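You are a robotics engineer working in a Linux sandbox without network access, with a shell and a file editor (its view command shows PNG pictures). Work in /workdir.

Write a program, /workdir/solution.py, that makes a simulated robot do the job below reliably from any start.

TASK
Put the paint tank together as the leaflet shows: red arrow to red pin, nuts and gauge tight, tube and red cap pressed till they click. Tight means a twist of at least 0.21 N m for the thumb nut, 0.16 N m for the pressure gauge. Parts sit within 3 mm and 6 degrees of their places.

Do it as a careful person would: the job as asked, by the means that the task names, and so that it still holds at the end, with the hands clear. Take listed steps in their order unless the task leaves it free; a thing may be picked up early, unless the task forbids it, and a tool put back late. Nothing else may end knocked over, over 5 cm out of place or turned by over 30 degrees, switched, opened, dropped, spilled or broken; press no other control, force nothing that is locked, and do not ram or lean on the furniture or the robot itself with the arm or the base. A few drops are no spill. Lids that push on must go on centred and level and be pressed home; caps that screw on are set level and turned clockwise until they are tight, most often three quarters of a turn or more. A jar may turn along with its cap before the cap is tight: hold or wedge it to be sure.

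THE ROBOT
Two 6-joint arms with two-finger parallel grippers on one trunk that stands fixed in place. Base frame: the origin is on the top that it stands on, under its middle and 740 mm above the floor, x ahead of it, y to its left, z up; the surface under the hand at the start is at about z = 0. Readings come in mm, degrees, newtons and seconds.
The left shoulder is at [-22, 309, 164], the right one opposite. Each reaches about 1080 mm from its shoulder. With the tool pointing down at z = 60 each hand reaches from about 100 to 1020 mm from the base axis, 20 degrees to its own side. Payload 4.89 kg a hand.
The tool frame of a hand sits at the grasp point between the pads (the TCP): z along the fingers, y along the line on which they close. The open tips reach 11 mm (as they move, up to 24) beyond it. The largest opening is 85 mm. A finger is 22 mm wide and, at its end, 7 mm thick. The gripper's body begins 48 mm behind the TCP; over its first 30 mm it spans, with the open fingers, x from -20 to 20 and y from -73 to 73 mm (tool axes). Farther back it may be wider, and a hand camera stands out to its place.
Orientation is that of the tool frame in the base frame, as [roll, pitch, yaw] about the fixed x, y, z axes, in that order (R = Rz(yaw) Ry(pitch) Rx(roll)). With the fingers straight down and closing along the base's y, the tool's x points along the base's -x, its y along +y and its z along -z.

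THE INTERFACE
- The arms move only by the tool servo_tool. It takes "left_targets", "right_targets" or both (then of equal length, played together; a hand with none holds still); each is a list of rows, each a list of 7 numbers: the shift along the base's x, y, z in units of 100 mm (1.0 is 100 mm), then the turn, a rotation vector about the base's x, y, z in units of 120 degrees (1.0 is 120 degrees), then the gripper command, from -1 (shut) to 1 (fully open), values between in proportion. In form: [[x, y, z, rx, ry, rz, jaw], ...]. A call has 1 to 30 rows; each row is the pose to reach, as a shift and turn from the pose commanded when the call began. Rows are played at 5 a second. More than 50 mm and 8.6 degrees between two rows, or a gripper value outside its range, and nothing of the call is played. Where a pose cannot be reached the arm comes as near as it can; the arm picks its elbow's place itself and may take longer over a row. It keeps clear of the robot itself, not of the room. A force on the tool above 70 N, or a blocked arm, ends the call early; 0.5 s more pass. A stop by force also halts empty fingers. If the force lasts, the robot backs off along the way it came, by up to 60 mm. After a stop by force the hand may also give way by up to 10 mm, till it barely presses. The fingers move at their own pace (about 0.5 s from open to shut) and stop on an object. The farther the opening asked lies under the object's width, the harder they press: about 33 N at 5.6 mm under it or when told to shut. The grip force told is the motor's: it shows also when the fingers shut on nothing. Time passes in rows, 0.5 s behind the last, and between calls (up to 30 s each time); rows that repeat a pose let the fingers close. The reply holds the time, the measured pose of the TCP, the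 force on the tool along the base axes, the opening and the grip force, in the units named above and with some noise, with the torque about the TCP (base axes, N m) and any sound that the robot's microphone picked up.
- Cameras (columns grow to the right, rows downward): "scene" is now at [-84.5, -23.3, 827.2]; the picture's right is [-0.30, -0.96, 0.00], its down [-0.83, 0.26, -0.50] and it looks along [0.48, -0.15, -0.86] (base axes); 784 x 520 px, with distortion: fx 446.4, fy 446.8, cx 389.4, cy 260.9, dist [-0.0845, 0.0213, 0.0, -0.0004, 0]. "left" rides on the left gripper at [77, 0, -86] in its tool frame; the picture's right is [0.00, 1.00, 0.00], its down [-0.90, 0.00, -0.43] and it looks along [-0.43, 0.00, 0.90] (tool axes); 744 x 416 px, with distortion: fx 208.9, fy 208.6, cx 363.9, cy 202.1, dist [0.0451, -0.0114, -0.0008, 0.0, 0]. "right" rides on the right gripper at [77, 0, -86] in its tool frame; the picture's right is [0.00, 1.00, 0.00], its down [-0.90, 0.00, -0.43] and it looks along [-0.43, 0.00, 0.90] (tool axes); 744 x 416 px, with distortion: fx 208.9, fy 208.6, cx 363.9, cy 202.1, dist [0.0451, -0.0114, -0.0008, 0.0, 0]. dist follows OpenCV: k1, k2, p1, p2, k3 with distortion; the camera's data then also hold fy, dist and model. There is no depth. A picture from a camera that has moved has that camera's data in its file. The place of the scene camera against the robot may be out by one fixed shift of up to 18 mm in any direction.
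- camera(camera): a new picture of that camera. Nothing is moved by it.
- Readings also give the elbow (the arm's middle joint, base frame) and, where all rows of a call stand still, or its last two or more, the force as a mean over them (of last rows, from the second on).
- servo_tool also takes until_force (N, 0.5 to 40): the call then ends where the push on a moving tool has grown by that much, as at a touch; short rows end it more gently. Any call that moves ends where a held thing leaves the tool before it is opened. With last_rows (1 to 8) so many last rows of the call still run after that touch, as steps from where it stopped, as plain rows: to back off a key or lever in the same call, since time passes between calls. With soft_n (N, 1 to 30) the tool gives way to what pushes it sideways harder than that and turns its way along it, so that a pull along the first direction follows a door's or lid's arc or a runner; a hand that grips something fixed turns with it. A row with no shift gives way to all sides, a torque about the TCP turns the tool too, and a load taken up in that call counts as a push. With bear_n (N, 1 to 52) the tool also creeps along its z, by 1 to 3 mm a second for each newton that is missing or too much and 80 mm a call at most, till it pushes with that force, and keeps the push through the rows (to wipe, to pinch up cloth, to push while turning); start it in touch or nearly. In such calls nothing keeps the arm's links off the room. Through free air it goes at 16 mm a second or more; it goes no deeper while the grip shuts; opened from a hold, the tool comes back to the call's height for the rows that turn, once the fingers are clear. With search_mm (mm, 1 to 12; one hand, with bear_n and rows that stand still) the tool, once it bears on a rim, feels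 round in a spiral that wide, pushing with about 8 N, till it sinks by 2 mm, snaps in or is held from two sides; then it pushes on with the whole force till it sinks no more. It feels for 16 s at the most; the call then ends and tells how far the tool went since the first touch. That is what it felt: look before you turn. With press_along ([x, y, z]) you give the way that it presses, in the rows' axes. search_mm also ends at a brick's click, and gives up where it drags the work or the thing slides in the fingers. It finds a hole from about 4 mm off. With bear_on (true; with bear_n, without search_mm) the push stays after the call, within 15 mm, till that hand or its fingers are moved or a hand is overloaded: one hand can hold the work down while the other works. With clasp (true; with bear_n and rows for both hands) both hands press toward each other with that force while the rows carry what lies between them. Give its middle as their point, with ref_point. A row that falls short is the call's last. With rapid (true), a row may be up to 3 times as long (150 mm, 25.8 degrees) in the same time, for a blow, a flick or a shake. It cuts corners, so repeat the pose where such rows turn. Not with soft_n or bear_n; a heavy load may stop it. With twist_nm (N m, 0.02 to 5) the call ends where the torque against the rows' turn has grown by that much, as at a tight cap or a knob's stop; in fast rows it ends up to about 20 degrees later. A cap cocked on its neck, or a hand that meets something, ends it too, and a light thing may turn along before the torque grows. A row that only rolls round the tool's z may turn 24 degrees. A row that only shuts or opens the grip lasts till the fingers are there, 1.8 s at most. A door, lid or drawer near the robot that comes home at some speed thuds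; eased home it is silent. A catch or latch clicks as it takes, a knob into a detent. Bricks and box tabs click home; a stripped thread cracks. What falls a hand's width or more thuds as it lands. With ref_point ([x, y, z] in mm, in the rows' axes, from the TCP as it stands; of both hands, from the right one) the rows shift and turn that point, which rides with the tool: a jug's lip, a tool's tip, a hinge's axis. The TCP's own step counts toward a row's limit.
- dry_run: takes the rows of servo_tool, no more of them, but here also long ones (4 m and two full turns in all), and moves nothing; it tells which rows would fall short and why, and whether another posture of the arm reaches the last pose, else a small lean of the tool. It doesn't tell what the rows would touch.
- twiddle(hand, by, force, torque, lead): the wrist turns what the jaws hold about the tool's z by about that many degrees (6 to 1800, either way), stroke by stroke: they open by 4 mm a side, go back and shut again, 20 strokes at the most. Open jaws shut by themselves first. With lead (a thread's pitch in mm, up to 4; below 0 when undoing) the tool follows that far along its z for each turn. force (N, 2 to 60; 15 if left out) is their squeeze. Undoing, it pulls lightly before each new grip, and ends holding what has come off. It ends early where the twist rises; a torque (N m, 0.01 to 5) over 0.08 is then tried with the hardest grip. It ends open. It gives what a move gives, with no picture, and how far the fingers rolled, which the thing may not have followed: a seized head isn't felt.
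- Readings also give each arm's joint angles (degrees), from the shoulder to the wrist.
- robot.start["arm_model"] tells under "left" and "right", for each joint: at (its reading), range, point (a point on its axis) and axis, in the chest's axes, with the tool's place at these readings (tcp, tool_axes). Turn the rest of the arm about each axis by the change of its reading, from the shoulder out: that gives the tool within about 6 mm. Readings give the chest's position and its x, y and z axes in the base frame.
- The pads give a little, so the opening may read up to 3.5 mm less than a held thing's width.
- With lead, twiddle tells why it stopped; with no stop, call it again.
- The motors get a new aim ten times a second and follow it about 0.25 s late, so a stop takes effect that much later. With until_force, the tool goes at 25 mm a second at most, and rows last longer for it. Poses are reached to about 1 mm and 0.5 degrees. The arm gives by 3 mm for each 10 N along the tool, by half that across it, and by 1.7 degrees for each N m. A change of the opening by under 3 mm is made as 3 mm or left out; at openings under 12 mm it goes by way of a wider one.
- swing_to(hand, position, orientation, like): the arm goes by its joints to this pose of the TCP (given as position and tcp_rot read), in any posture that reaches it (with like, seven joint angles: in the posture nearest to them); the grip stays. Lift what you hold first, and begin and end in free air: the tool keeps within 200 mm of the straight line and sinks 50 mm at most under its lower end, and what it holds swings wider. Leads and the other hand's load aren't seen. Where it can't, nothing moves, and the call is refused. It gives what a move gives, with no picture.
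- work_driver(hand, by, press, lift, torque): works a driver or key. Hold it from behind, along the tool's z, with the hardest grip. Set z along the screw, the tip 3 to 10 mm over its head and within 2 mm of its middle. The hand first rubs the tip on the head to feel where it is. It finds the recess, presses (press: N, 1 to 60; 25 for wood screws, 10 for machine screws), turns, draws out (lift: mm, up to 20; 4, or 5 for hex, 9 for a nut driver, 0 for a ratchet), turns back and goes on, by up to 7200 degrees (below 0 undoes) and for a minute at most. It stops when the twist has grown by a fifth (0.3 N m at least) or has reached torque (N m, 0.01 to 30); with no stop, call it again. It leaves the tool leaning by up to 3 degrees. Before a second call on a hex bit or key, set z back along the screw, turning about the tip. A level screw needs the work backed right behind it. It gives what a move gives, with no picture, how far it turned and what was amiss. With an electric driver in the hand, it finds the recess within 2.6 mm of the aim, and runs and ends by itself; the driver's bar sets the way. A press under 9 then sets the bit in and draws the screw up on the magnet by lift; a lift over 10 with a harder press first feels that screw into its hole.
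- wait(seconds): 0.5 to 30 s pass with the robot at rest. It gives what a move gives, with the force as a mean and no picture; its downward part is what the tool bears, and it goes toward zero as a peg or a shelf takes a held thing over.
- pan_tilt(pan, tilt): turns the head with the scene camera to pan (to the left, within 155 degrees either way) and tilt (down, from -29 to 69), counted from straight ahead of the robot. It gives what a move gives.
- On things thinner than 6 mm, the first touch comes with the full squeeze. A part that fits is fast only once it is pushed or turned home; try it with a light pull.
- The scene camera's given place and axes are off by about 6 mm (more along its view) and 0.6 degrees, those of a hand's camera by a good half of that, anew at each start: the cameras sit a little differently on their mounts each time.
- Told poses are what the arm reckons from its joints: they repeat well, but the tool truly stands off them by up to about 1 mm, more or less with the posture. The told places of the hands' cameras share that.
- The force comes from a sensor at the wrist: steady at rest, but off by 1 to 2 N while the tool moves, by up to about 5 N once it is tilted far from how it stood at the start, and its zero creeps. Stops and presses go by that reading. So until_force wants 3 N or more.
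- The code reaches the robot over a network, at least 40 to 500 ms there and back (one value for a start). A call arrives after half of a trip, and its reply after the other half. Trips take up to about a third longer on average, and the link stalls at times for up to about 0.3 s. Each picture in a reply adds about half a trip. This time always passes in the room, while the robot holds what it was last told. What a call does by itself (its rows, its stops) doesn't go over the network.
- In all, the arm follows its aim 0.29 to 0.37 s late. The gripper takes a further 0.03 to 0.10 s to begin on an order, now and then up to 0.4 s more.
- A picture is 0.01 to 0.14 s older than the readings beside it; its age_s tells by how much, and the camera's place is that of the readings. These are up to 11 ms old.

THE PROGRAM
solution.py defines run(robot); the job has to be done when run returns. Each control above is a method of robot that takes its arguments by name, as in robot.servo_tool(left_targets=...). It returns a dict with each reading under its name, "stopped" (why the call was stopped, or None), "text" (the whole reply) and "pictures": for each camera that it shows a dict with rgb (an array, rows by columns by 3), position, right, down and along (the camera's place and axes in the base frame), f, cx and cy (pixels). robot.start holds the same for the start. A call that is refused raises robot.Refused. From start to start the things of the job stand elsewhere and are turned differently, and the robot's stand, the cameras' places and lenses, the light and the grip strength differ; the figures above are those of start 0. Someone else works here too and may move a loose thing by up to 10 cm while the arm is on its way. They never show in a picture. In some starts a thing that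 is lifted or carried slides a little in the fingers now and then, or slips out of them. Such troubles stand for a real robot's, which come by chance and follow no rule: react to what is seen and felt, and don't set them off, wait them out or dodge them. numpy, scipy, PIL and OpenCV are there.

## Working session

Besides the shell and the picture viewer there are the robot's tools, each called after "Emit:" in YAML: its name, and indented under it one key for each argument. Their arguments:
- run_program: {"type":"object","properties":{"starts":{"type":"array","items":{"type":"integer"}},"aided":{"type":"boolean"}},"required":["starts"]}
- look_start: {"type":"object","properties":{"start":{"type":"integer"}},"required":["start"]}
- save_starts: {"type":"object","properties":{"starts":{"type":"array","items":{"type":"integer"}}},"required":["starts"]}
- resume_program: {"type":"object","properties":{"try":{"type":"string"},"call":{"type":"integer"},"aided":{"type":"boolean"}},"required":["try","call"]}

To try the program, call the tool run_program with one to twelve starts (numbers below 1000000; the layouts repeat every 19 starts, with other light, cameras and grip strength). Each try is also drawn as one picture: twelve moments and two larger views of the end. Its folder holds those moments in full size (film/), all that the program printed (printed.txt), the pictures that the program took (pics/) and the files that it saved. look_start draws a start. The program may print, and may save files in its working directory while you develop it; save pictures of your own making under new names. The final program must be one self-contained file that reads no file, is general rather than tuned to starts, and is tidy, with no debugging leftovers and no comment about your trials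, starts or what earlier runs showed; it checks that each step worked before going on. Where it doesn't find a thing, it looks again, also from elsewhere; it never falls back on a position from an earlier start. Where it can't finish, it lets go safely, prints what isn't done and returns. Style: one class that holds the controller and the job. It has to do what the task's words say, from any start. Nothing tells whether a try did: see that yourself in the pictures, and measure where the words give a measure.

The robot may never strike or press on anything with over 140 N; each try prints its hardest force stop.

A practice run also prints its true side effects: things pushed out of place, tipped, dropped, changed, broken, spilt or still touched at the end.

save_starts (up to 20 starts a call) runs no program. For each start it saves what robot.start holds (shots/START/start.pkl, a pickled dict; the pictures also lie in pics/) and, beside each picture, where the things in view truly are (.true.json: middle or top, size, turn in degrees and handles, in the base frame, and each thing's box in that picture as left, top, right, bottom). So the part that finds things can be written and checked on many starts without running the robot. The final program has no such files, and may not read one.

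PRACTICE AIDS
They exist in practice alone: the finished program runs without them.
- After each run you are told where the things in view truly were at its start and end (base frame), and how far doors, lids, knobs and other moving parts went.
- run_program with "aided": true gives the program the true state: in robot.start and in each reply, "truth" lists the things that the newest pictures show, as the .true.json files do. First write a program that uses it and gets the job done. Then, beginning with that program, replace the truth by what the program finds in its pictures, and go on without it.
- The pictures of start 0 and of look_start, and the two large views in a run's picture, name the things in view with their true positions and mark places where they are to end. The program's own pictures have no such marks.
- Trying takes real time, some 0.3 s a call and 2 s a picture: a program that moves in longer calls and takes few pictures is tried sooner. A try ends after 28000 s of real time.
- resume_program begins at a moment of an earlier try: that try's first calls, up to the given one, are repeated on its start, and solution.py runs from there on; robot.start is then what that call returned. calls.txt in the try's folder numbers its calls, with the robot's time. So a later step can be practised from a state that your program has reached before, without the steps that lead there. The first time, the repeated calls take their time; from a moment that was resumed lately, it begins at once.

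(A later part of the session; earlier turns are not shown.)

```bash
cd /workdir; cat src/4_survey.py
```

```text
    # ------------------------------------------------------------------ finding the things

    def find_wall(self, views):
        """The y of the side wall, where the grey top meets the warmer wall on the tank's right."""
        x, y = np.meshgrid(np.arange(150, 700, 12.0), self.tank.place[1] - np.arange(150, 700, 3.0))
        points = np.dstack([x, y, 0 * x])
        score = sum(self.contrast(view, "warm", points, np.array([0, 7.0, 0])).mean(1)
                    for view in views)
        return y[np.argmax(score), 0] if score.max() > 0.35 else None

    def find_leaflet(self, views):
        """The leaflet on its sloping stand behind the tank, by the edges of the white sheet."""
        half, share = LEAFLET_WIDTH / 2, np.linspace(0.03, 0.9, 10)[:, None]
        flank = share * (LEAFLET_DEPTH, 0, LEAFLET_HEIGHT)
        points = np.vstack([np.linspace((0, -half + 8, 3), (0, half - 8, 3), 24),
                            flank + (0, half, 3), flank + (0, -half, 3)])
        gaps = np.repeat([(-1.0, 0, 0), (0, 1, 0), (0, -1, 0)], (24, 10, 10), 0)
        best = np.array([self.tank.place[0] + 230, self.tank.place[1], 0.0])
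        for spans, steps in (((130, 200, 6), (8, 10, 3)), ((10, 12, 3), (2, 2, 1))):
            poses = best + np.stack(np.meshgrid(*(np.arange(-a, a + 1, b) for a, b
                                                  in zip(spans, steps))), -1).reshape(-1, 3)
            axes = np.swapaxes(spin("z", poses[:, 2:]), 1, 2)
            moved = (poses * (1, 1, 0))[:, None] + points @ axes
            score = sum(self.contrast(view, "light", moved, gaps @ axes * max(steps[0], 4)).mean(1)
                        for view in views)
            best = poses[np.argmax(score)]
        return Thing("leaflet", best * (1, 1, 0), best[2]) if score.max() > 0.5 else None

    def search(self, kind, views, middle, span, behind=()):
        """The places where views agree that a thing of a kind stands, the surest first."""
        sightings = [(place, score) for view in views
                     for place, score in self.scan(view, RINGS[kind], middle, span, behind)
                     if score > LEAST_SCORE[kind] and self.on_table(place)]
        places = []
        while sightings:
            votes = [sum(s for q, s in sightings if apart(p, q) < 10) for p, _ in sightings]
            best = sightings[np.argmax(votes)][0]
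            places.append(np.mean([q for q, _ in sightings if apart(best, q) < 10], 0))
            sightings = [(q, s) for q, s in sightings if apart(best, q) >= 10]
        return places

    def on_table(self, place):
        """Whether a place lies on the free part of the top."""
        return (min(apart(place, base) for base in (*self.base.values(), (0, 0))) > 80
                and (self.wall is None or place[1] > self.wall)
                and (self.leaflet is None or self.leaflet_gap(place * (1, 1, 0)) > 0))

    def find_mark(self, views, place, out, z):
        """The angle round a place at which a red mark shows, or None."""
        angles = np.arange(0, 360, 1.0)
        redness = np.zeros(len(angles))
        for view in views:
            pixels = self.project(view, place + polar(out, angles[:, None], z))
            red = (self.sample(view.red, pixels) - self.sample(view.warm, pixels)).mean(1)
            red = np.convolve(np.r_[red[-1], red, red[0]], np.ones(3) / 3, "valid")
            redness += np.maximum(red - np.median(red), 0) * self.sample(view.free, pixels).min(1)
        if redness.max() < 0.25:
            return None
        near = (np.abs(wrap(angles - angles[np.argmax(redness)])) < 16) & (redness > redness.max() / 2)
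        return bearing(polar(redness[near], angles[near]).sum(0))

    def measure(self, item, views, guesses, slack):
        """A thing's pose near the guess that the views bear out best, or None if there is none."""
        behind = [other for other in self.things + [self.held] if other not in (item, None)
                  and (item.kind, other.kind) != ("liner", "tank") and item is not self.held]
        best, most = None, 0.55
        for guess in guesses:
            pose, support = self.fit(views, DETAILS[item.kind], guess, slack, behind)
            if support > most and apart(pose, guess) < max(8, 2.5 * slack[0]):
                best, most = pose, support + 0.02
        return best

    def locate(self, item, views, span):
        """Finds a standing thing again within a span of where it was; true if it shows."""
        mark = {"tank": (BOLT_CIRCLE, np.linspace(FLANGE_Z, PIN_Z, 6)),
                "cover": (ARROW_CIRCLE + np.linspace(-5, 5, 5), PLATE)}.get(item.kind)
        others = [other for other in self.things if other.kind == item.kind and other is not item]
        guesses = [item.pose]
        for place in self.search(item.kind, views, item.place, span)[:4]:
            yaw = self.find_mark(views, place, *mark) if mark else item.yaw
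            if yaw is not None and all(apart(place, other.place) > 15 for other in others):
                guesses.insert(-1, (*place, yaw, *item.tilt))
        slack = PLAY[item.kind] if item.tilt.any() else (3, 3, 0, 2 * bool(mark), 0, 0)
        pose = self.measure(item, views, guesses, slack)
        if pose is not None:
            item.pose = pose
            self.place_block()
        return pose is not None

    def place_block(self):
        """Puts the block that holds the gauge and the tube where those two are."""
        gauge, tube = self.loose("gauge"), self.loose("tube")
        if gauge and tube and abs(apart(gauge[0].place, tube[0].place) - BLOCK_PITCH) < 10:
            self.block.yaw = bearing(tube[0].place - gauge[0].place)
        if tube:
            self.block.place = tube[0].place * (1, 1, 0) - polar(BLOCK_PITCH / 2, self.block.yaw)

    def loose(self, kind):
        return [item for item in self.things if item.kind == kind and item.spot is None]

    def fitted(self, kind):
        return [item for item in self.things if item.kind == kind and item.spot is not None]

    def on_tank(self, spot, z):
        return self.tank.place + polar(spot[0], self.tank.yaw + spot[1], z)

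    def follow_tank(self, views, span=20):
        """Finds the tank again, by its cover once that is on; true if it shows."""
        guide = (self.fitted("cover") or [self.tank])[0]
        if not self.locate(guide, views, span):
            return False
        self.tank.place, self.tank.yaw = guide.place * (1, 1, 0), guide.yaw
        for item in self.things:
            if item.spot is not None:
                item.place, item.yaw = self.on_tank(item.spot, item.place[2]), guide.yaw
        return True

    def look_from(self, point, yaw):
        """A picture from the clear pose that is nearest to the one wished for."""
        steps = (0, -40, 40, -90, 90)
        options = np.array([(x, y, z, turn) for x in steps for y in steps for z in (0, 60)
                            for turn in (0, -15, 15, -30, 30)])
        points = point + options[:, :3]
        axes = np.array([tool_axes(yaw + turn) for turn in options[:, 3]])
        room = self.clearance(self.solve(points, axes))
        best = np.argmax(np.minimum(room, 20) - 0.1 * np.linalg.norm(options, axis=1))
        if room[best] < 5:
            raise Setback("the arm has no room for a look")
        self.travel(points[best], axes[best])
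        return self.look()

    def tour(self, stray=0.0):
        """Pictures of the whole top, from above the tank and from both of its sides.

        The poses are scattered by a share of their usual spacing, to see behind things.
        """
        side = -150 if self.wall is None else self.wall - self.tank.place[1] + 220
        self.set_fingers(OPEN)
        views = []
        for x, y, z, yaw in ((45, 0, 260, 0), (100, 150, 340, 0), (0, 25, 400, 90),
                             (-60, 230, 340, 180), (-45, 0, 260, 180), (0, side, 340, 180),
                             (0, -25, 400, -90), (130, side, 340, 0)):
            off = stray * self.chance.uniform(-1, 1, 4) * (90, 70, 0, 45)
            try:
                views.append(self.look_from(self.tank.place + (x, y, z) + off[:3], yaw + off[3]))
            except Setback as trouble:
                print(f"a view is left out: {trouble}")
        return views

    def park(self):
        """Takes the hand up and out of the way."""
        inward = 0 if self.hand == "left" else 130
        self.travel(self.base[self.hand] * (1, 1, 0) + (330, inward, 450), tool_axes(0))

    def calibrate(self, views):
        """Finds how the hand's camera sits on its mount, from views of the tank at several yaws."""
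        self.mount[self.hand] = np.zeros(6)
        marks = [(view, self.project(view, place + FLANGE_Z * UP)) for view in views
                 for place in self.search("tank", [view], self.tank.place, 40)[:1]]
        if len(marks) < 3:
            raise Setback("the hand's camera doesn't see the tank")

        def misses(values):
            self.mount[self.hand] = values[2:]
            return np.concatenate([self.project(view, np.r_[values[:2], FLANGE_Z]) - pixel
                                   for view, pixel in marks] + [values[2:5] / 4, values[5:] / 0.5])

        rough = least_squares(misses, np.r_[self.tank.place[:2], np.zeros(6)], loss="soft_l1").x
        self.mount[self.hand], self.tank.place = rough[2:], np.r_[rough[:2], 0]
        pin = self.find_mark(views, self.tank.place, BOLT_CIRCLE, np.linspace(FLANGE_Z, PIN_Z, 6))
        if pin is None:
            raise Setback("the red pin is not to be seen")
        pose, support = self.fit(views, DETAILS["tank"], (*self.tank.place, pin, 0, 0),
                                 (5, 5, 0, 3, 0, 0), mount=self.hand)
        if support < 0.5:
            raise Setback("the views of the tank disagree")
        self.tank.place, self.tank.yaw = pose[:3], pose[3]

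    def seated(self, item, views):
        """The pose of a part in its seat, or None if the views don't show it there."""
        seat = SEATS[item.kind]
        guesses = [(*self.on_tank(item.spot, z), self.tank.yaw, 0, 0) for z in {seat.rest, seat.home}]
        if item.kind == "gasket":
            guesses += [(*place, 0, 0, 0) for z in (COLLAR_Z, PIN_Z)
                        for place in self.search("gasket", views, self.on_tank(item.spot, z), 40)[:1]]
        return self.measure(item, views, guesses, PLAY.get(item.kind, (0.3, 0.3, 4, 0, 0, 0)))

    def take_stock(self, views):
        """Finds all parts that are still to be fitted; the one in turn may be in its seat."""
        kind, spot = self.steps[0]
        self.things = [self.tank] + [item for item in self.things if item.spot is not None
                                     and (item.kind, item.spot) != (kind, spot)]
        item = Thing(kind, self.on_tank(spot, SEATS[kind].rest), self.tank.yaw, spot)
        if self.seated(item, views) is not None:
            self.things.append(item)
        for kind in ("liner", "cover", "gasket", "tube", "gauge", "nut", "cap"):
            missing = sum(step[0] == kind for step in STEPS) - len(self.fitted(kind))
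            middle = np.array([*self.tank.place[:2], REST.get(kind, 0.0)])
            for place in self.search(kind, views, middle, 420, self.things) if missing else ():
                item = Thing(kind, place)
                if len(self.loose(kind)) < missing and self.locate(item, views, 12):
                    self.things.append(item)
        self.place_block()
        self.things.append(self.block)

    def overview(self):
        """Finds the tank, the wall and the leaflet roughly, turning the head if need be."""
        views = [self.view(*named) for named in self.robot.start["pictures"].items()]
        for pan in (None, -35, 0, -60, 30):
            if pan is not None:
                self.call("pan_tilt", pan=pan, tilt=55)
                views.append(self.look("scene"))
            for place in self.search("tank", views, np.array([400.0, -100, 0]), 550)[:1]:
                self.tank = Thing("tank", place)
                self.things = [self.tank]
                self.wall, self.leaflet = self.find_wall(views), self.find_leaflet(views)
            if self.wall is not None and self.leaflet is not None:
                return
        if self.tank is None:
            raise Setback("the tank is not to be seen")

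    def survey(self, stray):
        """Finds the tank and the room round it, sets up the hand's camera, and takes stock."""
        self.overview()
        self.hand = "left"
        self.park()
        self.hand = "right"
        views = self.tour(stray)
        self.calibrate(views)
        self.wall = self.find_wall(views) or self.wall
        self.leaflet = self.find_leaflet(views) or self.leaflet
        self.take_stock(views)
```

```bash
cd /workdir; cat src/5_handle.py src/6_job.py src/9_run.py
```

```text
    # ------------------------------------------------------------------ handling a part

    @staticmethod
    def holds(item):
        """The ways to hold a part, each with what it costs.

        A hold is the tool's pose in the part's frame, and whether the tool comes along its own axis.
        """
        kind, grip = item.kind, GRIPS[item.kind]
        for lean in range(-grip.lean, grip.lean + 1, 5):
            slant = np.radians(abs(lean))
            corner = (tip_reach(grip.width) - grip.depth) * np.cos(slant) + 11 * np.sin(slant)
            contact = np.array([grip.out, 0, max(grip.height, corner + 2)])
            hides_tip = kind == "tube" and lean < -15
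            cost = 0.06 * abs(lean) + 0.05 * max(lean, 0) + 3 * hides_tip
            for yaw in (90, -90) if grip.out or kind == "cover" else (90,):
                axes = spin("y", 3 * (kind == "liner")) @ tool_axes(yaw, lean)
                point = contact - grip.depth * axes[:, 2]
                yield cost, (point, axes, False)
                if abs(lean) > 15 and kind not in REST:
                    yield cost + 0.2, (point, axes, True)

    def approach(self, item, hold, pose, stops, opening):
        """The merit of the best way to hold a part that has a pose, and the part's yaw for it.

        The stops are distances along the way there.
        """
        yaw, rounds = pose[3], (np.arange(0, 360, 4.0), np.arange(-3.0, 4.0))
        for changes in [np.zeros(1)] if item.kind == "cover" else rounds:
            turns = stance([*pose[:3], yaw, *pose[4:]]) @ spin("z", changes[:, None])
            points, axes = pose[:3] + turns @ hold[0], turns @ hold[1]
            way = -axes[:, :, 2] if hold[2] else UP
            postures = np.vstack([self.solve(points + stop * way, axes) for stop in stops])
            room = self.clearance(postures, opening, item).reshape(len(stops), -1).min(0)
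            roll = postures[:len(changes), 5]
            merit = np.interp(room, (-999, 0, 6, 25), (-2500, 0, 6.3, 7.25))
            merit -= 0.003 * np.nan_to_num(np.abs(roll) + 0.3 * np.abs(roll - self.posture()[5]))
            for shunned in self.shunned:
                merit -= 2.5 * (np.linalg.norm(turn_between(shunned, axes), axis=1) < 25)
            yaw += changes[np.argmax(merit)]
        return merit.max(), yaw

    def seat_approach(self, item, hold, spot):
        """The same for a part's seat, which lies at a radius and an angle on the tank."""
        seat = SEATS[item.kind]
        low = {"liner": 40, "gasket": 128}.get(item.kind, max(seat.rest + 8, seat.lowest))
        pose = np.r_[self.on_tank(spot, low), self.tank.yaw, LEVEL]
        return self.approach(item, (*hold[:2], False), pose, (0, seat.rim + SEAT_HOVER - low),
                             GRIPS[item.kind].opening)

    def choose_hold(self, item, spot):
        """The hold that suits both where a part lies and where it goes: merit, hold and yaw."""
        best = -np.inf, None, None
        for cost, hold in sorted(self.holds(item), key=lambda option: option[0]):
            if best[0] > 7 - cost:
                break
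            merit, yaw = self.approach(item, hold, item.pose, (0, HOVER / 2, HOVER),
                                       GRIPS[item.kind].opening)
            if merit - cost > best[0]:
                merit = min(merit, self.seat_approach(item, hold, spot)[0])
            if merit - cost > best[0]:
                best = merit - cost, hold, yaw
        return best

    def pick(self, item, spot):
        """Takes up a part, after a last look at it from close by."""
        self.set_fingers(GRIPS[item.kind].opening)
        for _ in range(3):
            planned = item.place
            _, hold, yaw = self.choose_hold(item, spot)
            point, axes = tool_pose(hold, item.place, yaw, item.tilt)
            way = -axes[:, 2] if hold[2] else UP
            self.travel(point + HOVER * way, axes)
            self.way_out = way
            if not self.locate(item, [self.look()], 40):
                raise Setback(f"the {item.kind} is not where it was")
            if apart(item.place, planned) < 4:
                break
        if item.kind != "cover":
            item.yaw = yaw
        self.reach(item, *tool_pose(hold, item.place, item.yaw, item.tilt))
        self.set_fingers(0)
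        if not self.grips(item):
            raise Setback(f"the fingers missed the {item.kind}")
        self.things.remove(item)
        self.held, self.source = item, item.place
        self.note_hold(item.pose)
        self.regard(self.look(), [item.pose], PLAY.get(item.kind, (3, 3, 0, 0, 0, 0)))
        self.rise()
        if item.kind in WIDE:
            self.check_slide(self.look())

    def reach(self, item, point, axes):
        """Goes from the hover to a pose at a part, gently."""
        self.move(point + (HOVER - 10) * self.way_out, axes, step=8)
        arrived = any(self.move(point, axes, step=5, until_force=8) for _ in range(2))
        if not arrived or np.linalg.norm(self.pose()[0] - point) > 2.5:
            raise Setback(f"the hand doesn't get to the {item.kind}")

    def note_hold(self, pose):
        """Notes where the tool is on the held part, which has a pose."""
        point, axes = self.pose()
        offset = point - pose[:3]
        if not GRIPS[self.held.kind].out:
            offset -= axes[:, 1] * ((offset - GRIPS[self.held.kind].height * stance(pose)[:, 2]) @ axes[:, 1])
        self.hold = offset @ stance(pose), stance(pose).T @ axes

    def held_pose(self):
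        """The pose of the held part, by the tool's pose and the hold."""
        point, axes = self.pose()
        own = axes @ self.hold[1].T
        tilt = tilt_of(own[:, 2])
        yaw = bearing(stance([0, 0, 0, 0, *tilt]).T @ own[:, 0])
        self.held.pose = np.r_[point - own @ self.hold[0], yaw, tilt]
        return self.held.pose

    def regard(self, view, guesses, slack):
        """Measures how the part sits in the fingers."""
        pose = self.measure(self.held, [view], guesses, slack)
        if pose is not None:
            self.note_hold(pose)
        self.held_pose()

    def check_slide(self, view):
        """Measures how far the part has slid down in the fingers."""
        pose = self.held_pose()
        self.regard(view, [pose - (0, 0, slide, 0, 0, 0) for slide in (0, 4, 8, 12)],
                    PLAY.get(self.held.kind, (0, 0, 3, 0, 0, 0)))

    def check_tip(self, view):
        """Measures how the tube hangs, by where its tip shows against the bare cover."""
        tip = self.held_pose()[:3]
        sight = tip - view.origin
        if np.hypot(*sight[:2]) < 45:
            return
        bare = self.on_tank((45, 180), COVER_Z + PLATE)
        self.travel(self.pose()[0] + bare + sight * 65 / sight[2] - tip, self.heading)
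        view = self.look()
        self.check_slide(view)
        pose = self.held_pose()
        head = pose[:3] + GRIPS["tube"].height * stance(pose)[:, 2]
        steps = np.arange(-15, 15, 0.3)
        tips = pose[:3] + np.stack(np.meshgrid(steps, steps, [0.0]), -1).reshape(-1, 1, 3)

        def step_up(angles, shares):
            outward = polar(1, bearing(-sight) + np.array(angles))
            middles = tips + np.array(shares)[:, None] * (head - tips)
            outer, inner = (self.sample(view.light, self.project(view, middles + r * outward))
                            for r in (ROD_RADIUS + 1.3, ROD_RADIUS - 1.3))
            return (outer - inner).mean(1)

        end = step_up((-30, 0, 30), (0, 0, 0))
        flanks = [step_up([side] * 3, (0.05, 0.15, 0.3)) for side in (-90, 90)]
        score = np.min([end, *flanks], 0).clip(0) * np.sum([end, *flanks], 0)
        tip = tips[np.argmax(score), 0]
        self.tip_log = (tip - pose[:3], score.max(), end[np.argmax(score)], [f[np.argmax(score)] for f in flanks])
        if score.max() > 0.06:
            self.note_hold(np.r_[tip, pose[3], tilt_of(head - tip)])

    def sight_tank(self, axes):
        """Finds the tank from where the held part doesn't hide it; best with the tool as given."""
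        sides = [(40, 190, 150), (40, -190, 150), (40, 210, 230), (40, -210, 230)]
        ahead = [] if self.held.kind in WIDE else [(46, 0, 182), (46, 0, 240), (90, 0, 300)]
        poses = [(self.tank.place + COVER_Z * UP - turn @ axes @ offset, turn @ axes)
                 for turn in spin("z", np.c_[[0, 30, -30, 60, -60, 90, -90]]) for offset in ahead + sides]
        points, frames = map(np.array, zip(*poses))
        for i in np.flatnonzero(self.clearance(self.solve(points, frames)) > 5)[:5]:
            self.travel(points[i], frames[i])
            view = self.look()
            self.check_slide(view)
            if self.follow_tank([view], 130):
                return view
        raise Setback("the tank is not to be seen")

    def bring(self, spot):
        """Carries the held part over its seat, measured afresh; gives the part's yaw there."""
        item = self.held
        for _ in range(3):
            planned = self.on_tank(spot, 0)
            yaw = self.seat_approach(item, self.hold, spot)[1]
            view = self.sight_tank(tool_pose(self.hold, planned, yaw)[1])
            if apart(planned, self.on_tank(spot, 0)) < 6:
                break
        yaw = self.tank.yaw if item.kind == "cover" else yaw
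        if item.kind == "tube":
            self.check_tip(view)
        self.travel(*tool_pose(self.hold, self.on_tank(spot, SEATS[item.kind].rim + SEAT_HOVER), yaw))
        return yaw

    def insert(self, spot, yaw):
        """Lowers the held part into its seat, and tries close by where it meets the rim."""
        kind, seat = self.held.kind, SEATS[self.held.kind]
        aim = self.on_tank(spot, 0) - polar(LINER_SWING * (kind == "liner"), yaw)
        first = self.chance.uniform(0, 60)
        for nudge in [np.zeros(3), *polar(1.1, first + np.arange(0, 360, 60)),
                      *polar(2.2, first + np.arange(30, 360, 60))]:
            self.check_slide(self.look())
            self.move(*tool_pose(self.hold, aim + nudge + UP * (seat.rim + 4), yaw), step=5, until_force=4)
            point, axes = tool_pose(self.hold, aim + nudge + UP * seat.lowest, yaw)
            point[2] = max(point[2], COLLAR_Z + 2 + np.abs(axes[2]) @ (11, 7, tip_reach(0)))
            self.move(point, axes, step=2, until_force=4)
            for search in ({}, {"search_mm": 3.5}) if kind in (*THREADS, "cap") else ():
                if self.held_pose()[2] > seat.entered:
                    self.play(np.zeros((5, 3)), np.zeros((5, 3)), bear_n=6,
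                              press_along=[0, 0, -1], **search)
            foot = self.held_pose()[2]
            if foot < seat.entered:
                return
            self.shift(UP * (seat.rim + 6 - foot), step=12)
        raise Setback(f"the {kind} doesn't go into its seat")

    def release(self):
        """Lets go of the held part and lifts the hand off it."""
        item, self.held = self.held, None
        self.things.append(item)
        self.set_fingers(GRIPS[item.kind].opening)
        self.rise()

    def put_back(self):
        """Sets the held part down where it was taken from."""
        item = self.held
        if not item:
            return
        pose = np.r_[self.source, item.yaw, LEVEL]
        yaw = self.approach(item, (*self.hold[:2], False), pose, (0, HOVER), self.width())[1]
        self.travel(*tool_pose(self.hold, self.source + HOVER * UP, yaw))
        self.move(*tool_pose(self.hold, self.source, yaw), step=3, until_force=4)
        self.held_pose()
        self.release()

    # ------------------------------------------------------------------ the steps

    def inspect(self, item, reach, opening):
        """Looks at a fitted part from straight above and gives its pose.

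        The hand is left over it so that it can come down to a reach above the part's foot.
        """
        hold = (UP * reach, tool_axes(90), False)
        for _ in range(3):
            yaw = self.approach(item, hold, item.pose, (0, HOVER), opening)[1]
            self.travel(*tool_pose(hold, item.place + HOVER * UP, yaw))
            view = self.look()
            self.follow_tank([view])
            pose = self.seated(item, [view])
            if pose is not None:
                return pose
            self.shunned.append(self.heading)
        raise Setback(f"the {item.kind} is not to be seen in its seat")

    def settle(self, item):
        """Makes sure that a wide part lies level in the middle of its seat."""
        spot = item.spot
        for attempt in range(4):
            self.set_fingers(OPEN)
            pose = self.inspect(item, 200 - item.place[2], OPEN)
            off, high = apart(pose, self.tank.place), pose[2] - SEATS[item.kind].home
            if item.kind == "liner":
                if off < 1.6 + 0.3 * attempt and high < 5:
                    return
                self.centre_liner(pose)
            elif off < 2.5 and high < 2 and np.hypot(*pose[4:]) < 1.6:
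                return
            else:
                item.pose, item.spot = pose, None
                self.install(item.kind, spot)
        raise Setback(f"the {item.kind} doesn't lie well in its seat")

    def centre_liner(self, pose):
        """Pushes the liner to the tank's middle with the shut fingertips, low on its inside."""
        toward = bearing(self.tank.place - pose[:3])
        self.set_fingers(0)
        options = [(toward + turn, tool_axes(toward + turn + half, lean))
                   for turn in (0, 15, -15, 30, -30) for half, lean in ((180, -20), (0, 20))]
        for toward, axes in options:
            corner = tip_reach(0) * axes[:, 2] + spin("z", toward) @ spin("y", -20) @ (11, 0, 0)
            point = self.tank.place + polar(LINER_WALL, toward, 78) - corner
            before = point - polar(10, toward)
            ends = np.array([point, before + 70 * UP])
            if self.clearance(self.solve(ends, np.array([axes] * 2)), 0, self.fitted("liner")[0])[1] > 5:
                break
        self.travel(before + 70 * UP, axes)
        if self.move(before, axes, step=5, until_force=4):
            self.move(point, axes, step=1, until_force=4)
            self.move(before, axes, step=5)
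        self.rise()

    def screw(self, item):
        """Turns a part down its thread until it is tight."""
        grip, (lead, torque) = GRIPS[item.kind], THREADS[item.kind]
        reach, seat = grip.height + grip.depth, SEATS[item.kind]
        self.set_fingers(grip.opening)
        place = self.inspect(item, reach, grip.opening)[:3]
        place[2] = np.clip(place[2], seat.home, seat.rest)
        self.reach(item, place + UP * reach, self.pose()[1])
        tight = False
        for _ in range(5):
            self.call("twiddle", hand=self.hand, by=1800, force=20, torque=torque, lead=lead)
            tight = "rose to the torque" in self.reply["text"]
            if tight:
                break
        self.set_fingers(grip.opening)
        self.rise()
        item.place[2] = seat.home
        if not tight or self.inspect(item, reach, grip.opening)[2] > seat.home + 2.5:
            raise Setback(f"the {item.kind} is not tight")

    def press(self, item):
        """Presses a part with the shut fingertips until it clicks."""
        reach = item.bulk[-1][-1] + tip_reach(0)
        place = self.inspect(item, reach, 0)[:3]
        if self.snapped:
            return
        self.set_fingers(0)
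        self.move(place + UP * (reach + 8), self.pose()[1], step=5, until_force=4)
        self.shift(-16 * UP, step=2, until_force=4)
        for _ in range(14):
            if self.snapped or self.reading("ft_force")[2] > 55:
                break
            self.shift(-2 * UP)
        self.rise()
        if not self.snapped:
            raise Setback(f"the {item.kind} doesn't click")
        item.place[2] = SEATS[item.kind].home

    def install(self, kind, spot):
        """Fetches a part and sets it into its seat."""
        if not self.held:
            if not self.loose(kind):
                raise Setback(f"no {kind} is to be seen")
            self.pick(max(self.loose(kind), key=lambda item: self.choose_hold(item, spot)[0]), spot)
        item, self.snapped = self.held, False
        self.insert(spot, self.bring(spot))
        self.release()
        item.spot, item.pose = spot, np.r_[self.on_tank(spot, SEATS[kind].rest), self.tank.yaw, LEVEL]
        return item

    def do_step(self, kind, spot):
        """One step of the leaflet, from wherever an earlier attempt has left it."""
        there = [item for item in self.fitted(kind) if item.spot == spot]
        item = there[0] if there else self.install(kind, spot)
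        if kind in THREADS:
            self.screw(item)
        elif kind in ("tube", "cap"):
            self.press(item)
        else:
            self.settle(item)

    def get_clear(self):
        """Takes the hand back from where a setback has left it."""
        if not self.held:
            self.set_fingers(min(self.width() + 12, OPEN))
        self.rise()

    def recover(self, stray):
        """Gets the hand clear and, if it is empty, looks at everything anew."""
        self.get_clear()
        if not self.held:
            views = self.tour(stray)
            self.follow_tank(views, 130)
            self.take_stock(views)

    def attempt_step(self, attempt):
        """An attempt at the step in turn, from a fresh look if it isn't the first."""
        stray = min(attempt / 2, 1)
        if self.block not in self.things:
            self.survey(stray)
        elif attempt:
            self.recover(stray * (attempt > 1))
        self.do_step(*self.steps[0])

    def work(self):
        """Takes the leaflet's steps in their order, then clears the hand away."""
        attempt = 0
        while self.steps and attempt < ATTEMPTS:
            try:
                self.attempt_step(attempt)
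                self.steps.pop(0)
                attempt, self.shunned = 0, []
            except Setback as trouble:
                print(f"setback: {trouble}")
                self.shunned.append(self.heading)
                attempt += 1
        if self.steps:
            print("not done:", ", ".join(kind for kind, _ in self.steps))
        for action in (self.rise, self.put_back, self.park) if self.tank else ():
            try:
                action()
            except Setback as trouble:
                print(f"setback: {trouble}")

def run(robot):
    PaintTankJob(robot).work()
```

```bash
cd /workdir; cat brief.py devlog.py tail_dev.py tail_quick.py lg.sh off.py; ls runs | tail -20; ls runs/024_start29
```

```text
import sys,re
# brief.py run...: one line per part
for run in sys.argv[1:]:
    print('==',run); line=''; n=0
    for l in open(f'/workdir/runs/{run}/log.txt'):
        l=re.sub(r'np.float64|\'| +(?= )','',l.strip())
        if l.startswith('pick'): print(line); line=l.split(',')[0][6:]+' '+l.split(']')[-1].replace(' call ','c').split(' t')[0]
        elif l.startswith('hold'): line+=' lean'+l.split()[2]+' w'+l.split()[4]
        elif l.startswith('regard'):
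            d=[float(x) for x in l.split('->')[1].strip(' []').split()]
            if max(map(abs,d[:3]))>1.2 or max(map(abs,d[4:]))>1: line+=' R(%s)'%' '.join('%.1f'%x for x in d[:3]+(d[4:] if max(map(abs,d[4:]))>1 else []))
        elif l.startswith('tip'): line+=' '+re.sub(r'(\.\d\d)\d+',r'\1',l).replace('array','')
        elif l.startswith('centre_liner'): line+=' CENTRE'
        elif 'TOUCH' in l: line+='.'
        elif l.startswith('foot'): line+=' foot'+l.split('[')[1].split()[2]
        elif l.startswith('inspect') and ' off ' in l: line+=' z%s off%s'%(l.split('[')[1].split()[2],l.split('off')[1])
        elif l.startswith('!!') and l.split()[1] in('pick','bring','insert','inspect','press','screw','recover'): line+=' !!'+l.split('Setback')[-1][:45]
        elif l.startswith('locate') and 'False' in l: line+=' [no %s]'%l.split()[1]
        elif l.startswith('call') and ('heard' in l or 'leant' in l or 'limit' in l): line+=' <%s c%s>'%(re.search(r'heard: \w+|\w+ leant|limit at \d+',l).group(0),l.split()[1])
        elif l.startswith('call') and 'twiddle' in l: line+=' tw'+''.join(re.findall(r'rolled: (\d+)',l))+('T' if 'rose to' in l else '')
    print(line)
wrap=lambda d:(d+180)%360-180
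import pickle, os, time, traceback, copy, cv2, numpy as np
def instrument(job, robot, trace=('pick','bring','insert','release','inspect','screw','press','recover','sight_tank','take_stock','regard','locate','check_tip','centre_liner')):
    """saves every view with its readings, for offline work, and prints a trace"""
    np.set_printoptions(precision=1,suppress=True,linewidth=220)
    os.makedirs('views',exist_ok=True); n=[0]; old=job.view; calls=[0]
    log=open('log.txt','w')
    def say(*a): print(*a,file=log,flush=True)
    job.say=say
    def state(): return copy.deepcopy({k:(v if k not in('things','tank','block','leaflet','held') else None) for k,v in vars(job).items() if not callable(v) and k not in('robot','reply')})
    def th(t): return t and dict(vars(t))
    def view(camera,picture):
        v=old(camera,picture)
        r={k:x for k,x in job.reply.items() if k not in('pictures','arm_model')}
        p={k:x for k,x in picture.items() if k!='rgb'}; p['png']=cv2.imencode('.png',picture['rgb'])[1]
        who=[f.name for f in traceback.extract_stack() if f.filename.endswith('solution.py')]
        pickle.dump(dict(camera=camera,picture=p,reply=r,state=state(),who=who,things=[th(t) for t in job.things],held=th(job.held),leaflet=th(job.leaflet),truth=last.get('truth'),call=calls[0]),open('views/%03d.pkl'%n[0],'wb')); v.n=n[0]
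        t=last.get('truth'); t=t.get('things',[]) if isinstance(t,dict) else t or []
        k=job.held.kind if job.held else job.steps[0][0] if job.steps else 'tank'
        say('      view',n[0],'call',calls[0],who[-3:-1],[(x['name'][-5:],x['centre'][:2],x['foot_top_z'][0],x['yaw'],x['tilt']) for x in t if 'paint tank' in x['name'] or (k in x['name'] and (k!='nut' or np.hypot(*(np.array(x['centre'][:2])-r['right_position'][:2]))<60))])
        n[0]+=1
        return v
    last={}
    class Wrap:
        def __getattr__(s,a):
            f=getattr(robot,a)
            if a in('start','Refused'): return f
            def g(**k):
                r=f(**k); calls[0]+=1
                if a=='camera': last['truth']=r.get('truth'); return r
                extra=[l[:150] for l in r['text'].split('\n') if l and not l.startswith(('left_','right_','left joints','right joints','chest','head','time_s','hardest press','stops so far'))]
                if extra: say('      call',calls[0],a,r['time_s'],r['right_position'],'F',r['right_ft_force'],'w',r['right_grip_width'],[e.replace('the force on the tool changed by as much as was asked','TOUCH').split('; the commanded')[0] for e in extra])
                return r
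            return g
    job.robot=Wrap(); job.view=view
    def hook(name):
        f=getattr(job,name)
        def g(*a,**k):
            tag=[getattr(x,'kind',x) for x in a if isinstance(x,(tuple,str,float,int)) or hasattr(x,'kind')]
            h0=job.held and job.held_pose()
            if name not in('regard','locate','release','sight_tank','bring'): say('%s %s call %d t %.0f'%(name,tag,calls[0],job.reply['time_s']))
            try: r=f(*a,**k)
            except Exception as e: say('   !!',name,repr(e)); raise
            if name=='regard': say('   regard',h0[:3],'->',wrap(job.held_pose()-h0))
            if name=='locate' and len(a[1])==1: say('   locate',a[0].kind,r,a[0].place,round(a[0].yaw,1))
            if name=='inspect': say('   inspect',r,'off',None if r is None else np.array(r[:2])-job.on_tank(a[0].spot,0)[:2])
            if name=='pick': say('   hold lean %.0f'%np.degrees(np.arcsin(-job.hold[1][2,0])),'w',job.width(),job.posture())
            if name=='insert': say('   foot',job.held_pose(),job.reading('ft_force'))
            if name=='check_tip': say('   tip',getattr(job,'tip_log',None))
            if name=='take_stock': say('  ',[(t.kind,*t.place[:2].round().astype(int).tolist()) for t in job.things])
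            return r
        setattr(job,name,g)
    for name in trace:
        if hasattr(job,name): hook(name)
    pickle.dump({k:x for k,x in robot.start.items() if k!='pictures'},open('views/start.pkl','wb'))

def run(robot):
    import sys; sys.path.insert(0,'/workdir'); import devlog
    J=PaintTankJob(robot)
    devlog.instrument(J,robot)
    J.work()

def run(robot):
    import sys; sys.path.insert(0,'/workdir'); import devlog
    J=PaintTankJob(robot)
    J.screw=lambda item: J.inspect(item, GRIPS[item.kind].height+GRIPS[item.kind].depth, GRIPS[item.kind].opening)
    devlog.instrument(J,robot)
    J.work()
#!/bin/bash
# lg.sh run [from] [to]: compact log
grep -v "'tour'" runs/$1/log.txt | grep -v -E "\['(hardest press|stops so far)[^']*'\]" | sed -E "s/'(hardest press|stops so far)[^']*', //; s/np.float64//g; s/\.0([],)])/\1/g; s/stopped in row [0-9]* \(right hand\): //; s/servo_tool //; s/'install', //; s/, \(' tank'/ (T/; s/  */ /g; s/'//g" | grep -v -e "^release" -e "pick\] " | sed -n "${2:-1},${3:-999}p" | cut -c1-${4:-150}
import pickle, json, numpy as np, cv2
from types import SimpleNamespace as NS
from PIL import Image
import core
from core import *
def job(s):
    d=pickle.load(open(f'shots/{s}/start.pkl','rb')); return PaintTankJob(NS(start=d,Refused=Exception))
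def truth(s):
    th={}
    for c in ['scene','left','right']:
        for t in json.load(open(f'shots/{s}/pics/000_{c}.true.json'))['things']: th[(t['name'],tuple(t['centre']))]=t
    return list(th.values())
import glob
def mk(d):
    if d is None: return None
    t=Thing(d['kind'],d['place'],d['yaw']); vars(t).update(d); return t
def restore(J,d):
    J.reply=d['reply']; vars(J).update(copy.deepcopy(d['state'])); J.things=[mk(copy.deepcopy(t)) for t in d['things']]; J.held=mk(copy.deepcopy(d['held'])); J.leaflet=mk(d['leaflet'])
    J.tank=next((t for t in J.things if t.kind=='tank'),None); J.block=next((t for t in J.things if t.kind=='block'),Thing('block',(0,0,0)))
import copy
def load(run,which=None,mount=True):
    J=PaintTankJob(NS(start=pickle.load(open(f'{run}/views/start.pkl','rb')),Refused=Exception)); V=[]
    for i,f in enumerate(sorted(glob.glob(f'{run}/views/[0-9]*.pkl'))):
        if which is not None and i not in which: continue
        d=pickle.load(open(f,'rb')); p=d['picture']; p['rgb']=cv2.imdecode(p['png'],1)
        J.reply=d['reply']
        if mount and 'state' in d: restore(J,d)
        v=J.view(d['camera'],p); v.rgb=p['rgb']; v.d=d; v.n=i; V.append(v)
    return J,V
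def raw(run,which,cols=2):
    J,V=load(run,which); sheet([cv2.putText(v.rgb.copy(),str(v.n),(5,20),0,.7,(0,255,0),2) for v in V],cols)
def things(V):
    out={}
    for v in V:
        t=v.d['truth']
        for x in (t.get('things',[]) if isinstance(t,dict) else t or []): out[(x['name'],tuple(x['centre']))]=x
    return list(out.values())
def draw(J,v,rings,pose,zoom=3,half=None,reach=1.5):
    pose=np.array(pose,float); c=J.project(v,pose[:3]+UP*rings[0].top)
    P=[J.project(v,pose[:3]+J.outline(r,(v.origin-pose[:3])@stance(pose))[0]@stance(pose).T) for r in rings]
    half=half or int(np.abs(np.vstack(P)-c).max()+10); zoom=330/(2*half)
    M=np.array([[zoom,0,165-zoom*c[0]],[0,zoom,165-zoom*c[1]]])
    im=cv2.warpAffine((255*(v.rgb/255.)**.7).astype(np.uint8),M,(330,330),flags=cv2.INTER_CUBIC)
    for u in np.vstack(P):
        cv2.circle(im,tuple(np.round((M@[*u,1])*16).astype(int).tolist()),12,(0,255,0),-1,cv2.LINE_AA,4)
    cv2.putText(im,str(getattr(v,'n','')),(3,14),0,.5,(0,255,255))
    return im
def sheet(ims,cols=6,out='pics/a.png'):
    ims=ims+[ims[0]*0]*(-len(ims)%cols)
    Image.fromarray(np.vstack([np.hstack(ims[i:i+cols]) for i in range(0,len(ims),cols)])).save(out)
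022_start23
022_start24
022_start32
022_start33
022_start34
022_start35
023_start19
023_start20
023_start21
023_start22
023_start25
023_start26
023_start27
023_start51
024_start28
024_start29
024_start30
024_start31
024_start36
024_start37
calls.txt
film
film.png
log.txt
pics
printed.txt
solution.py
views
```

```bash
cd /workdir; python brief.py 024_start29 024_start30 024_start31
```

```text
== 024_start29

liner c28 [no liner] !!(the liner is not where it was)
liner c61 lean-0 w3.9 R(-0.2 1.5 -0.8) foot31.1 z10.4 off [0.7 0.6]
gasket c88 lean-5 w10.1 foot120.2 z111.8 off [-0.4 -0.7]
cover c114 lean-0 w24.1. foot120.5 z119. off [-0.1 -0.2]
nut c141 lean-10 w28.0. foot133.5 z131.6 off [ 0.3 -0.8] tw1050 tw900 tw292T [no cover] z122.6 off [ 0.1 -1.2]
nut c177 lean-0 w28.0 [no cover] [no cover]. foot134.8 [no cover] z137.8 off [ 0.1 -3.1] tw1050 tw900 tw900 tw900 tw900 !!(the nut is not tight) [no cover] z134.8 off [ 0. -2.3] tw1080 tw900 tw900 tw900 tw900 !!(the nut is not tight) [no cover] z137. off [ 0.1 -3.1] tw1030 tw900 tw900 tw900 tw900 !!(the nut is not tight) [no cover] z137.7 off [ 0.1 -2.2] tw1000 tw900 tw900 tw900 tw900 !!(the nut is not tight) [no cover] z135.9 off [-0. -0.3] tw970 tw900 tw900 tw900 tw900 !!(the nut is not tight)
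== 024_start30

liner c28 R(1.6 0.7 0.3) lean-0 w4.4 foot31.9 z12.2 off [ 0.5 -0.1]
gasket c55 R(9.8 -4.1 -4.5 -0.4 -3.8) R(4.0 4.3 3.4 2.5 2.6) lean-31 w10.4 R(0.5 -0.5 -1.6) foot118.8 z112.1 off [-0.1 -0. ]
cover c81 !!(the cover has left the fingers)
cover c120 [no cover] !!(the cover is not where it was)
cover c153 lean-1 w24.0. foot120.8 z119.5 off [-0. -0.1]
nut c179 lean-10 w27.6. foot133.9 z131.1 off [-0.3 -0.9] tw1050 tw900 tw324T [no cover] z124.2 off [-1.3 -0.1]
nut c214 <limit at 163 c216> !!(the arm was stopped: stopped in row 11 (righ
nut c245.. !!("the hand doesnt get to the nut") <arm leant c273> <arm leant c274>
nut c282 lean-20 w27.6 R(-0.0 -0.0 3.7) [no cover] [no cover] [no cover] [no cover] [no cover] !!(the tank is not to be seen) [no cover] [no cover] [no cover] [no cover] [no cover] !!(the tank is not to be seen) [no cover] [no cover] R(0.0 0.0 -2.1) [no cover] [no cover] [no cover] !!(the tank is not to be seen).
== 024_start31

liner c28 [no liner] !!(the liner is not where it was)
liner c61 lean-0 w4.0 foot31.9 z12. off [0.8 0.6]
gasket c88 !!(the gasket has left the fingers)
gasket c127 R(1.9 -0.1 1.1) lean-10 w12.0............. !!("the gasket doesnt go into its seat")............. !!("the gasket doesnt go into its seat")............. !!("the gasket doesnt go into its seat")............. !!("the gasket doesnt go into its seat").
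```

```bash
cd /workdir; ./lg.sh 024_start29 20 110 220; cat runs/024_start29/printed.txt | head -20
```

```text
insert [(0, 0), (-75.22558223140098)] call 77 t 167
 view 24 call 79 [insert] [(liner, [328, -144], 165, 158, 1) (T, [328, -145], 0, -90, 0)]
 regard [ 328.1 -144.2 166.6] -> [-0.2 1.5 -0.8 0. 0.5 0.1]
 foot [ 326.9 -143.7 31.1 -75. -0.4 -0.1] [-0.3 -0.1 -0.2]
inspect [liner, (187.5), 85] call 85 t 190
 view 25 call 88 [settle, inspect] [(liner, [328, -146], 12, 158, 0) (T, [328, -145], 0, -90, 0)]
 locate tank True [ 327.8 -144.4 0. ] 179.6
 inspect [ 328.6 -143.9 10.4 179.6 0.9 -0.3] off [0.7 0.6]
pick [gasket, (0, 0)] call 88 t 193
 locate gasket True [ 235.3 -356.7 0. ] 0.0
 regard [ 235.3 -356.6 -0.1] -> [ 0.8 1.2 1.1 0. -0. -0. ]
 regard [ 236.2 -355.4 48.9] -> [-0.2 0.1 -0.4 0. -0.2 0.1]
 hold lean -5 w 10.1 [-10. -31.3 152.7 117.3 87.1 31.9]
 view 29 call 103 [bring, sight_tank] [(asket, [481, -354], 238, -32, 0) (T, [328, -145], 0, -90, 0)]
 regard [ 480.1 -353.4 238.1] -> [ 0.6 0.4 0.3 0. 0.2 -0. ]
 locate tank True [ 327.9 -144.2 0. ] 179.9
insert [(0, 0), (474.55618829360236)] call 104 t 219
 view 30 call 106 [insert] [(asket, [329, -145], 166, -32, 0) (T, [328, -145], 0, -90, 0)]
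 regard [ 328.4 -143.9 166.9] -> [ 0. -0. 0.1 0. 0. 0.2]
 foot [ 326.9 -144.8 120.2 114.5 -0.2 0. ] [ 0. 0.6 -0.5]
inspect [gasket, (88), 85] call 111 t 231
 view 31 call 114 [settle, inspect] [(asket, [327, -145], 112, -32, 0) (T, [328, -145], 0, -90, 0)]
 locate tank True [ 328. -144.6 0. ] 179.6
 inspect [ 327.6 -145.3 111.8 179.6 0.2 0.7] off [-0.4 -0.7]
pick [cover, (0, 0)] call 114 t 234
 locate cover True [360.9 86.9 0. ] 17.6
 regard [361. 86.9 -0. ] -> [ 0.1 -0.2 0.3 -0. -0.5 -0.1]
 regard [361. 86.6 49.4] -> [-0. 0.2 -0.2 0. 0. -0.1]
 hold lean -0 w 24.1 [ 46.2 22.2 104.4 126.4 90.1 118.6]
 view 35 call 129 [bring, sight_tank] [(cover, [518, -104], 238, -90, 0) (T, [328, -145], 0, -90, 0)]
 regard [ 517.6 -104.9 238.5] -> [ 0. 1.2 -0.1 -0.1 -0.2 -0.1]
 locate tank True [ 327.9 -144.3 0. ] 179.6
insert [(0, 0), (179.6153427836264)] call 130 t 264
 view 36 call 132 [insert] [(cover, [328, -145], 165, -90, 0) (T, [328, -145], 0, -90, 0)]
 regard [ 327.6 -144.9 165.6] -> [-0. -0.1 0.3 0.1 0. 0.1]
 call 134 272.5 [328, -145.1, 152.3] F [-0.2, 0.6, -5.2] w 24.1 [TOUCH]
 foot [ 328. -143.8 120.5 179.9 0.1 0.2] [-0.2 0.6 -5.2]
inspect [cover, (80), 85] call 137 t 277
 view 37 call 141 [settle, inspect] [(cover, [328, -144], 120, -90, 0) (T, [328, -145], 0, -90, 0)]
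 locate cover True [ 328.3 -144. 120. ] 179.9
 inspect [ 328.2 -144.2 119. 180. -0.6 0.1] off [-0.1 -0.2]
pick [nut, (79, 45)] call 141 t 285
 locate nut True [ 472.8 -235. 0. ] 0.0
 regard [ 472.6 -234.6 -0. ] -> [-0.3 -0.2 0. 0. 0. 0. ]
 hold lean -10 w 28.0 [ 8.7 10.7 119.1 120.2 92.9 -17.1]
 view 40 call 154 [bring, sight_tank] [(b nut, [401, -154], 264, 80, 0) (T, [328, -145], 0, -90, 0)]
 regard [ 401.4 -154.2 263.7] -> [0. 0. 0. 0. 0. 0.]
 locate cover True [ 328.6 -143.7 120. ] 180.0
insert [(79, 45), (261.91375942046227)] call 155 t 310
 view 41 call 157 [insert] [(b nut, [272, -199], 166, 80, 0) (T, [328, -145], 0, -90, 0)]
 regard [ 272.3 -199.3 166.1] -> [0. 0. 0. 0. 0. 0.]
 call 159 316.1 [276.1, -200.3, 168.2] F [0.4, 1, 0.9] w 28.0 [TOUCH]
 call 161 322.9 [274.7, -201.2, 160.9] F [0.2, 1, 0.7] w 28.0 [the right tool went since the first touch: [-1.7, -1, -7.5], it sank and bears again, or is held from two sides]
 foot [ 272. -200.9 133.5 -98.1 -0.1 -0.2] [0.2 1. 0.7]
screw [nut] call 163 t 326
inspect [nut, 27.5, 44] call 164 t 327
 view 42 call 167 [screw, inspect] [(b nut, [272, -201], 133, 80, 0) (T, [328, -145], 0, -90, 0)]
 locate cover True [ 328.6 -143.5 120. ] 179.5
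 inspect [ 272.4 -199.6 131.6 179.5 0. 0. ] off [ 0.3 -0.8]
 call 170 twiddle 396.9 [271.4, -200.5, 155.2] F [-0.5, 0.2, -0.6] w 41.2 [fingers rolled: 1050.0, strokes: 7]
 call 171 twiddle 459.5 [270.6, -201.2, 151] F [0, 0.3, -0.5] w 41.7 [fingers rolled: 900.0, strokes: 6]
 call 172 twiddle 498.1 [271.1, -200.4, 149.5] F [-0.4, 0.3, -0.6] w 40.3 [fingers rolled: 292.0, strokes: 4, stopped: the twist at the wrist rose to the torque asked for]
inspect [nut, 27.5, 44] call 174 t 502
 view 43 call 177 [screw, inspect] [(b nut, [271, -200], 126, -33, 0) (T, [328, -145], 0, -90, 0)]
 locate cover False [ 328.6 -143.5 120. ] 179.5
 inspect [ 272.2 -200. 122.6 179.5 0. 0. ] off [ 0.1 -1.2]
pick [nut, (79, 225)] call 177 t 507
 locate nut True [131.2 46.2 0. ] 0.0
 regard [131.2 46.2 0. ] -> [ 0. 0.1 -0. 0. 0. 0. ]
 hold lean -0 w 28.0 [ 64.6 8.7 124.1 132.8 89.8 -5.4]
 view 46 call 190 [bring, sight_tank] [(b nut, [368, -122], 274, 114, 1) (T, [328, -145], 0, -90, 0)]
 regard [ 368.2 -121.8 273.9] -> [ 0. -0. 0. 0. 0. 0.]
 locate cover False [ 328.6 -143.5 120. ] 179.5
 view 47 call 193 [bring, sight_tank] [(b nut, [368, -123], 332, 114, 0) (T, [328, -145], 0, -90, 0)]
 regard [ 368.9 -123.2 332.1] -> [ 0. -0. -0.5 0. 0. 0. ]
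 locate cover False [ 328.6 -143.5 120. ] 179.5
 view 48 call 196 [bring, sight_tank] [(b nut, [408, -101], 393, 114, 0) (T, [328, -145], 0, -90, 0)]
 regard [ 408.4 -100.8 392.5] -> [-0. 0. -0.2 0. 0. 0. ]
 locate cover True [ 328. -143.5 120. ] 180.9
insert [(79, 225), (298.45529800240524)] call 197 t 539
 view 49 call 199 [insert] [(b nut, [383, -87], 167, 114, 0) (T, [328, -145], 0, -90, 0)]
 regard [382.9 -86.9 166.4] -> [0. 0. 0. 0. 0. 0.]
 call 201 544.2 [383.7, -86, 168.7] F [0.3, 0.5, 0.6] w 28.0 [TOUCH]
 call 203 552.3 [384.4, -89, 163.2] F [-0.1, -0.3, 4.4] w 28.0 [the right tool went since the first touch: [0.4, -3.3, -5.1], it sank and bears again, or is held from two sides]
 foot [384. -89.2 134.8 -61.4 -0.1 0. ] [-0.1 -0.3 4.4]
screw [nut] call 205 t 556
inspect [nut, 27.5, 44] call 206 t 557
 view 50 call 209 [screw, inspect] [(b nut, [383, -90], 138, 115, 5) (T, [328, -145], 0, -90, 0)]
 locate cover False [ 328. -143.5 120. ] 180.9
 inspect [383.1 -89.8 137.8 180.9 0. 0. ] off [ 0.1 -3.1]
 call 212 twiddle 626.6 [383.4, -90.1, 162.5] F [-0.5, 0.1, 0.6] w 41.7 [fingers rolled: 1050.0, strokes: 7]
setback: the liner is not where it was
setback: the nut is not tight
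setback: the nut is not tight
setback: the nut is not tight
setback: the nut is not tight
setback: the nut is not tight
not done: nut, nut, nut, gauge, tube, cap
```

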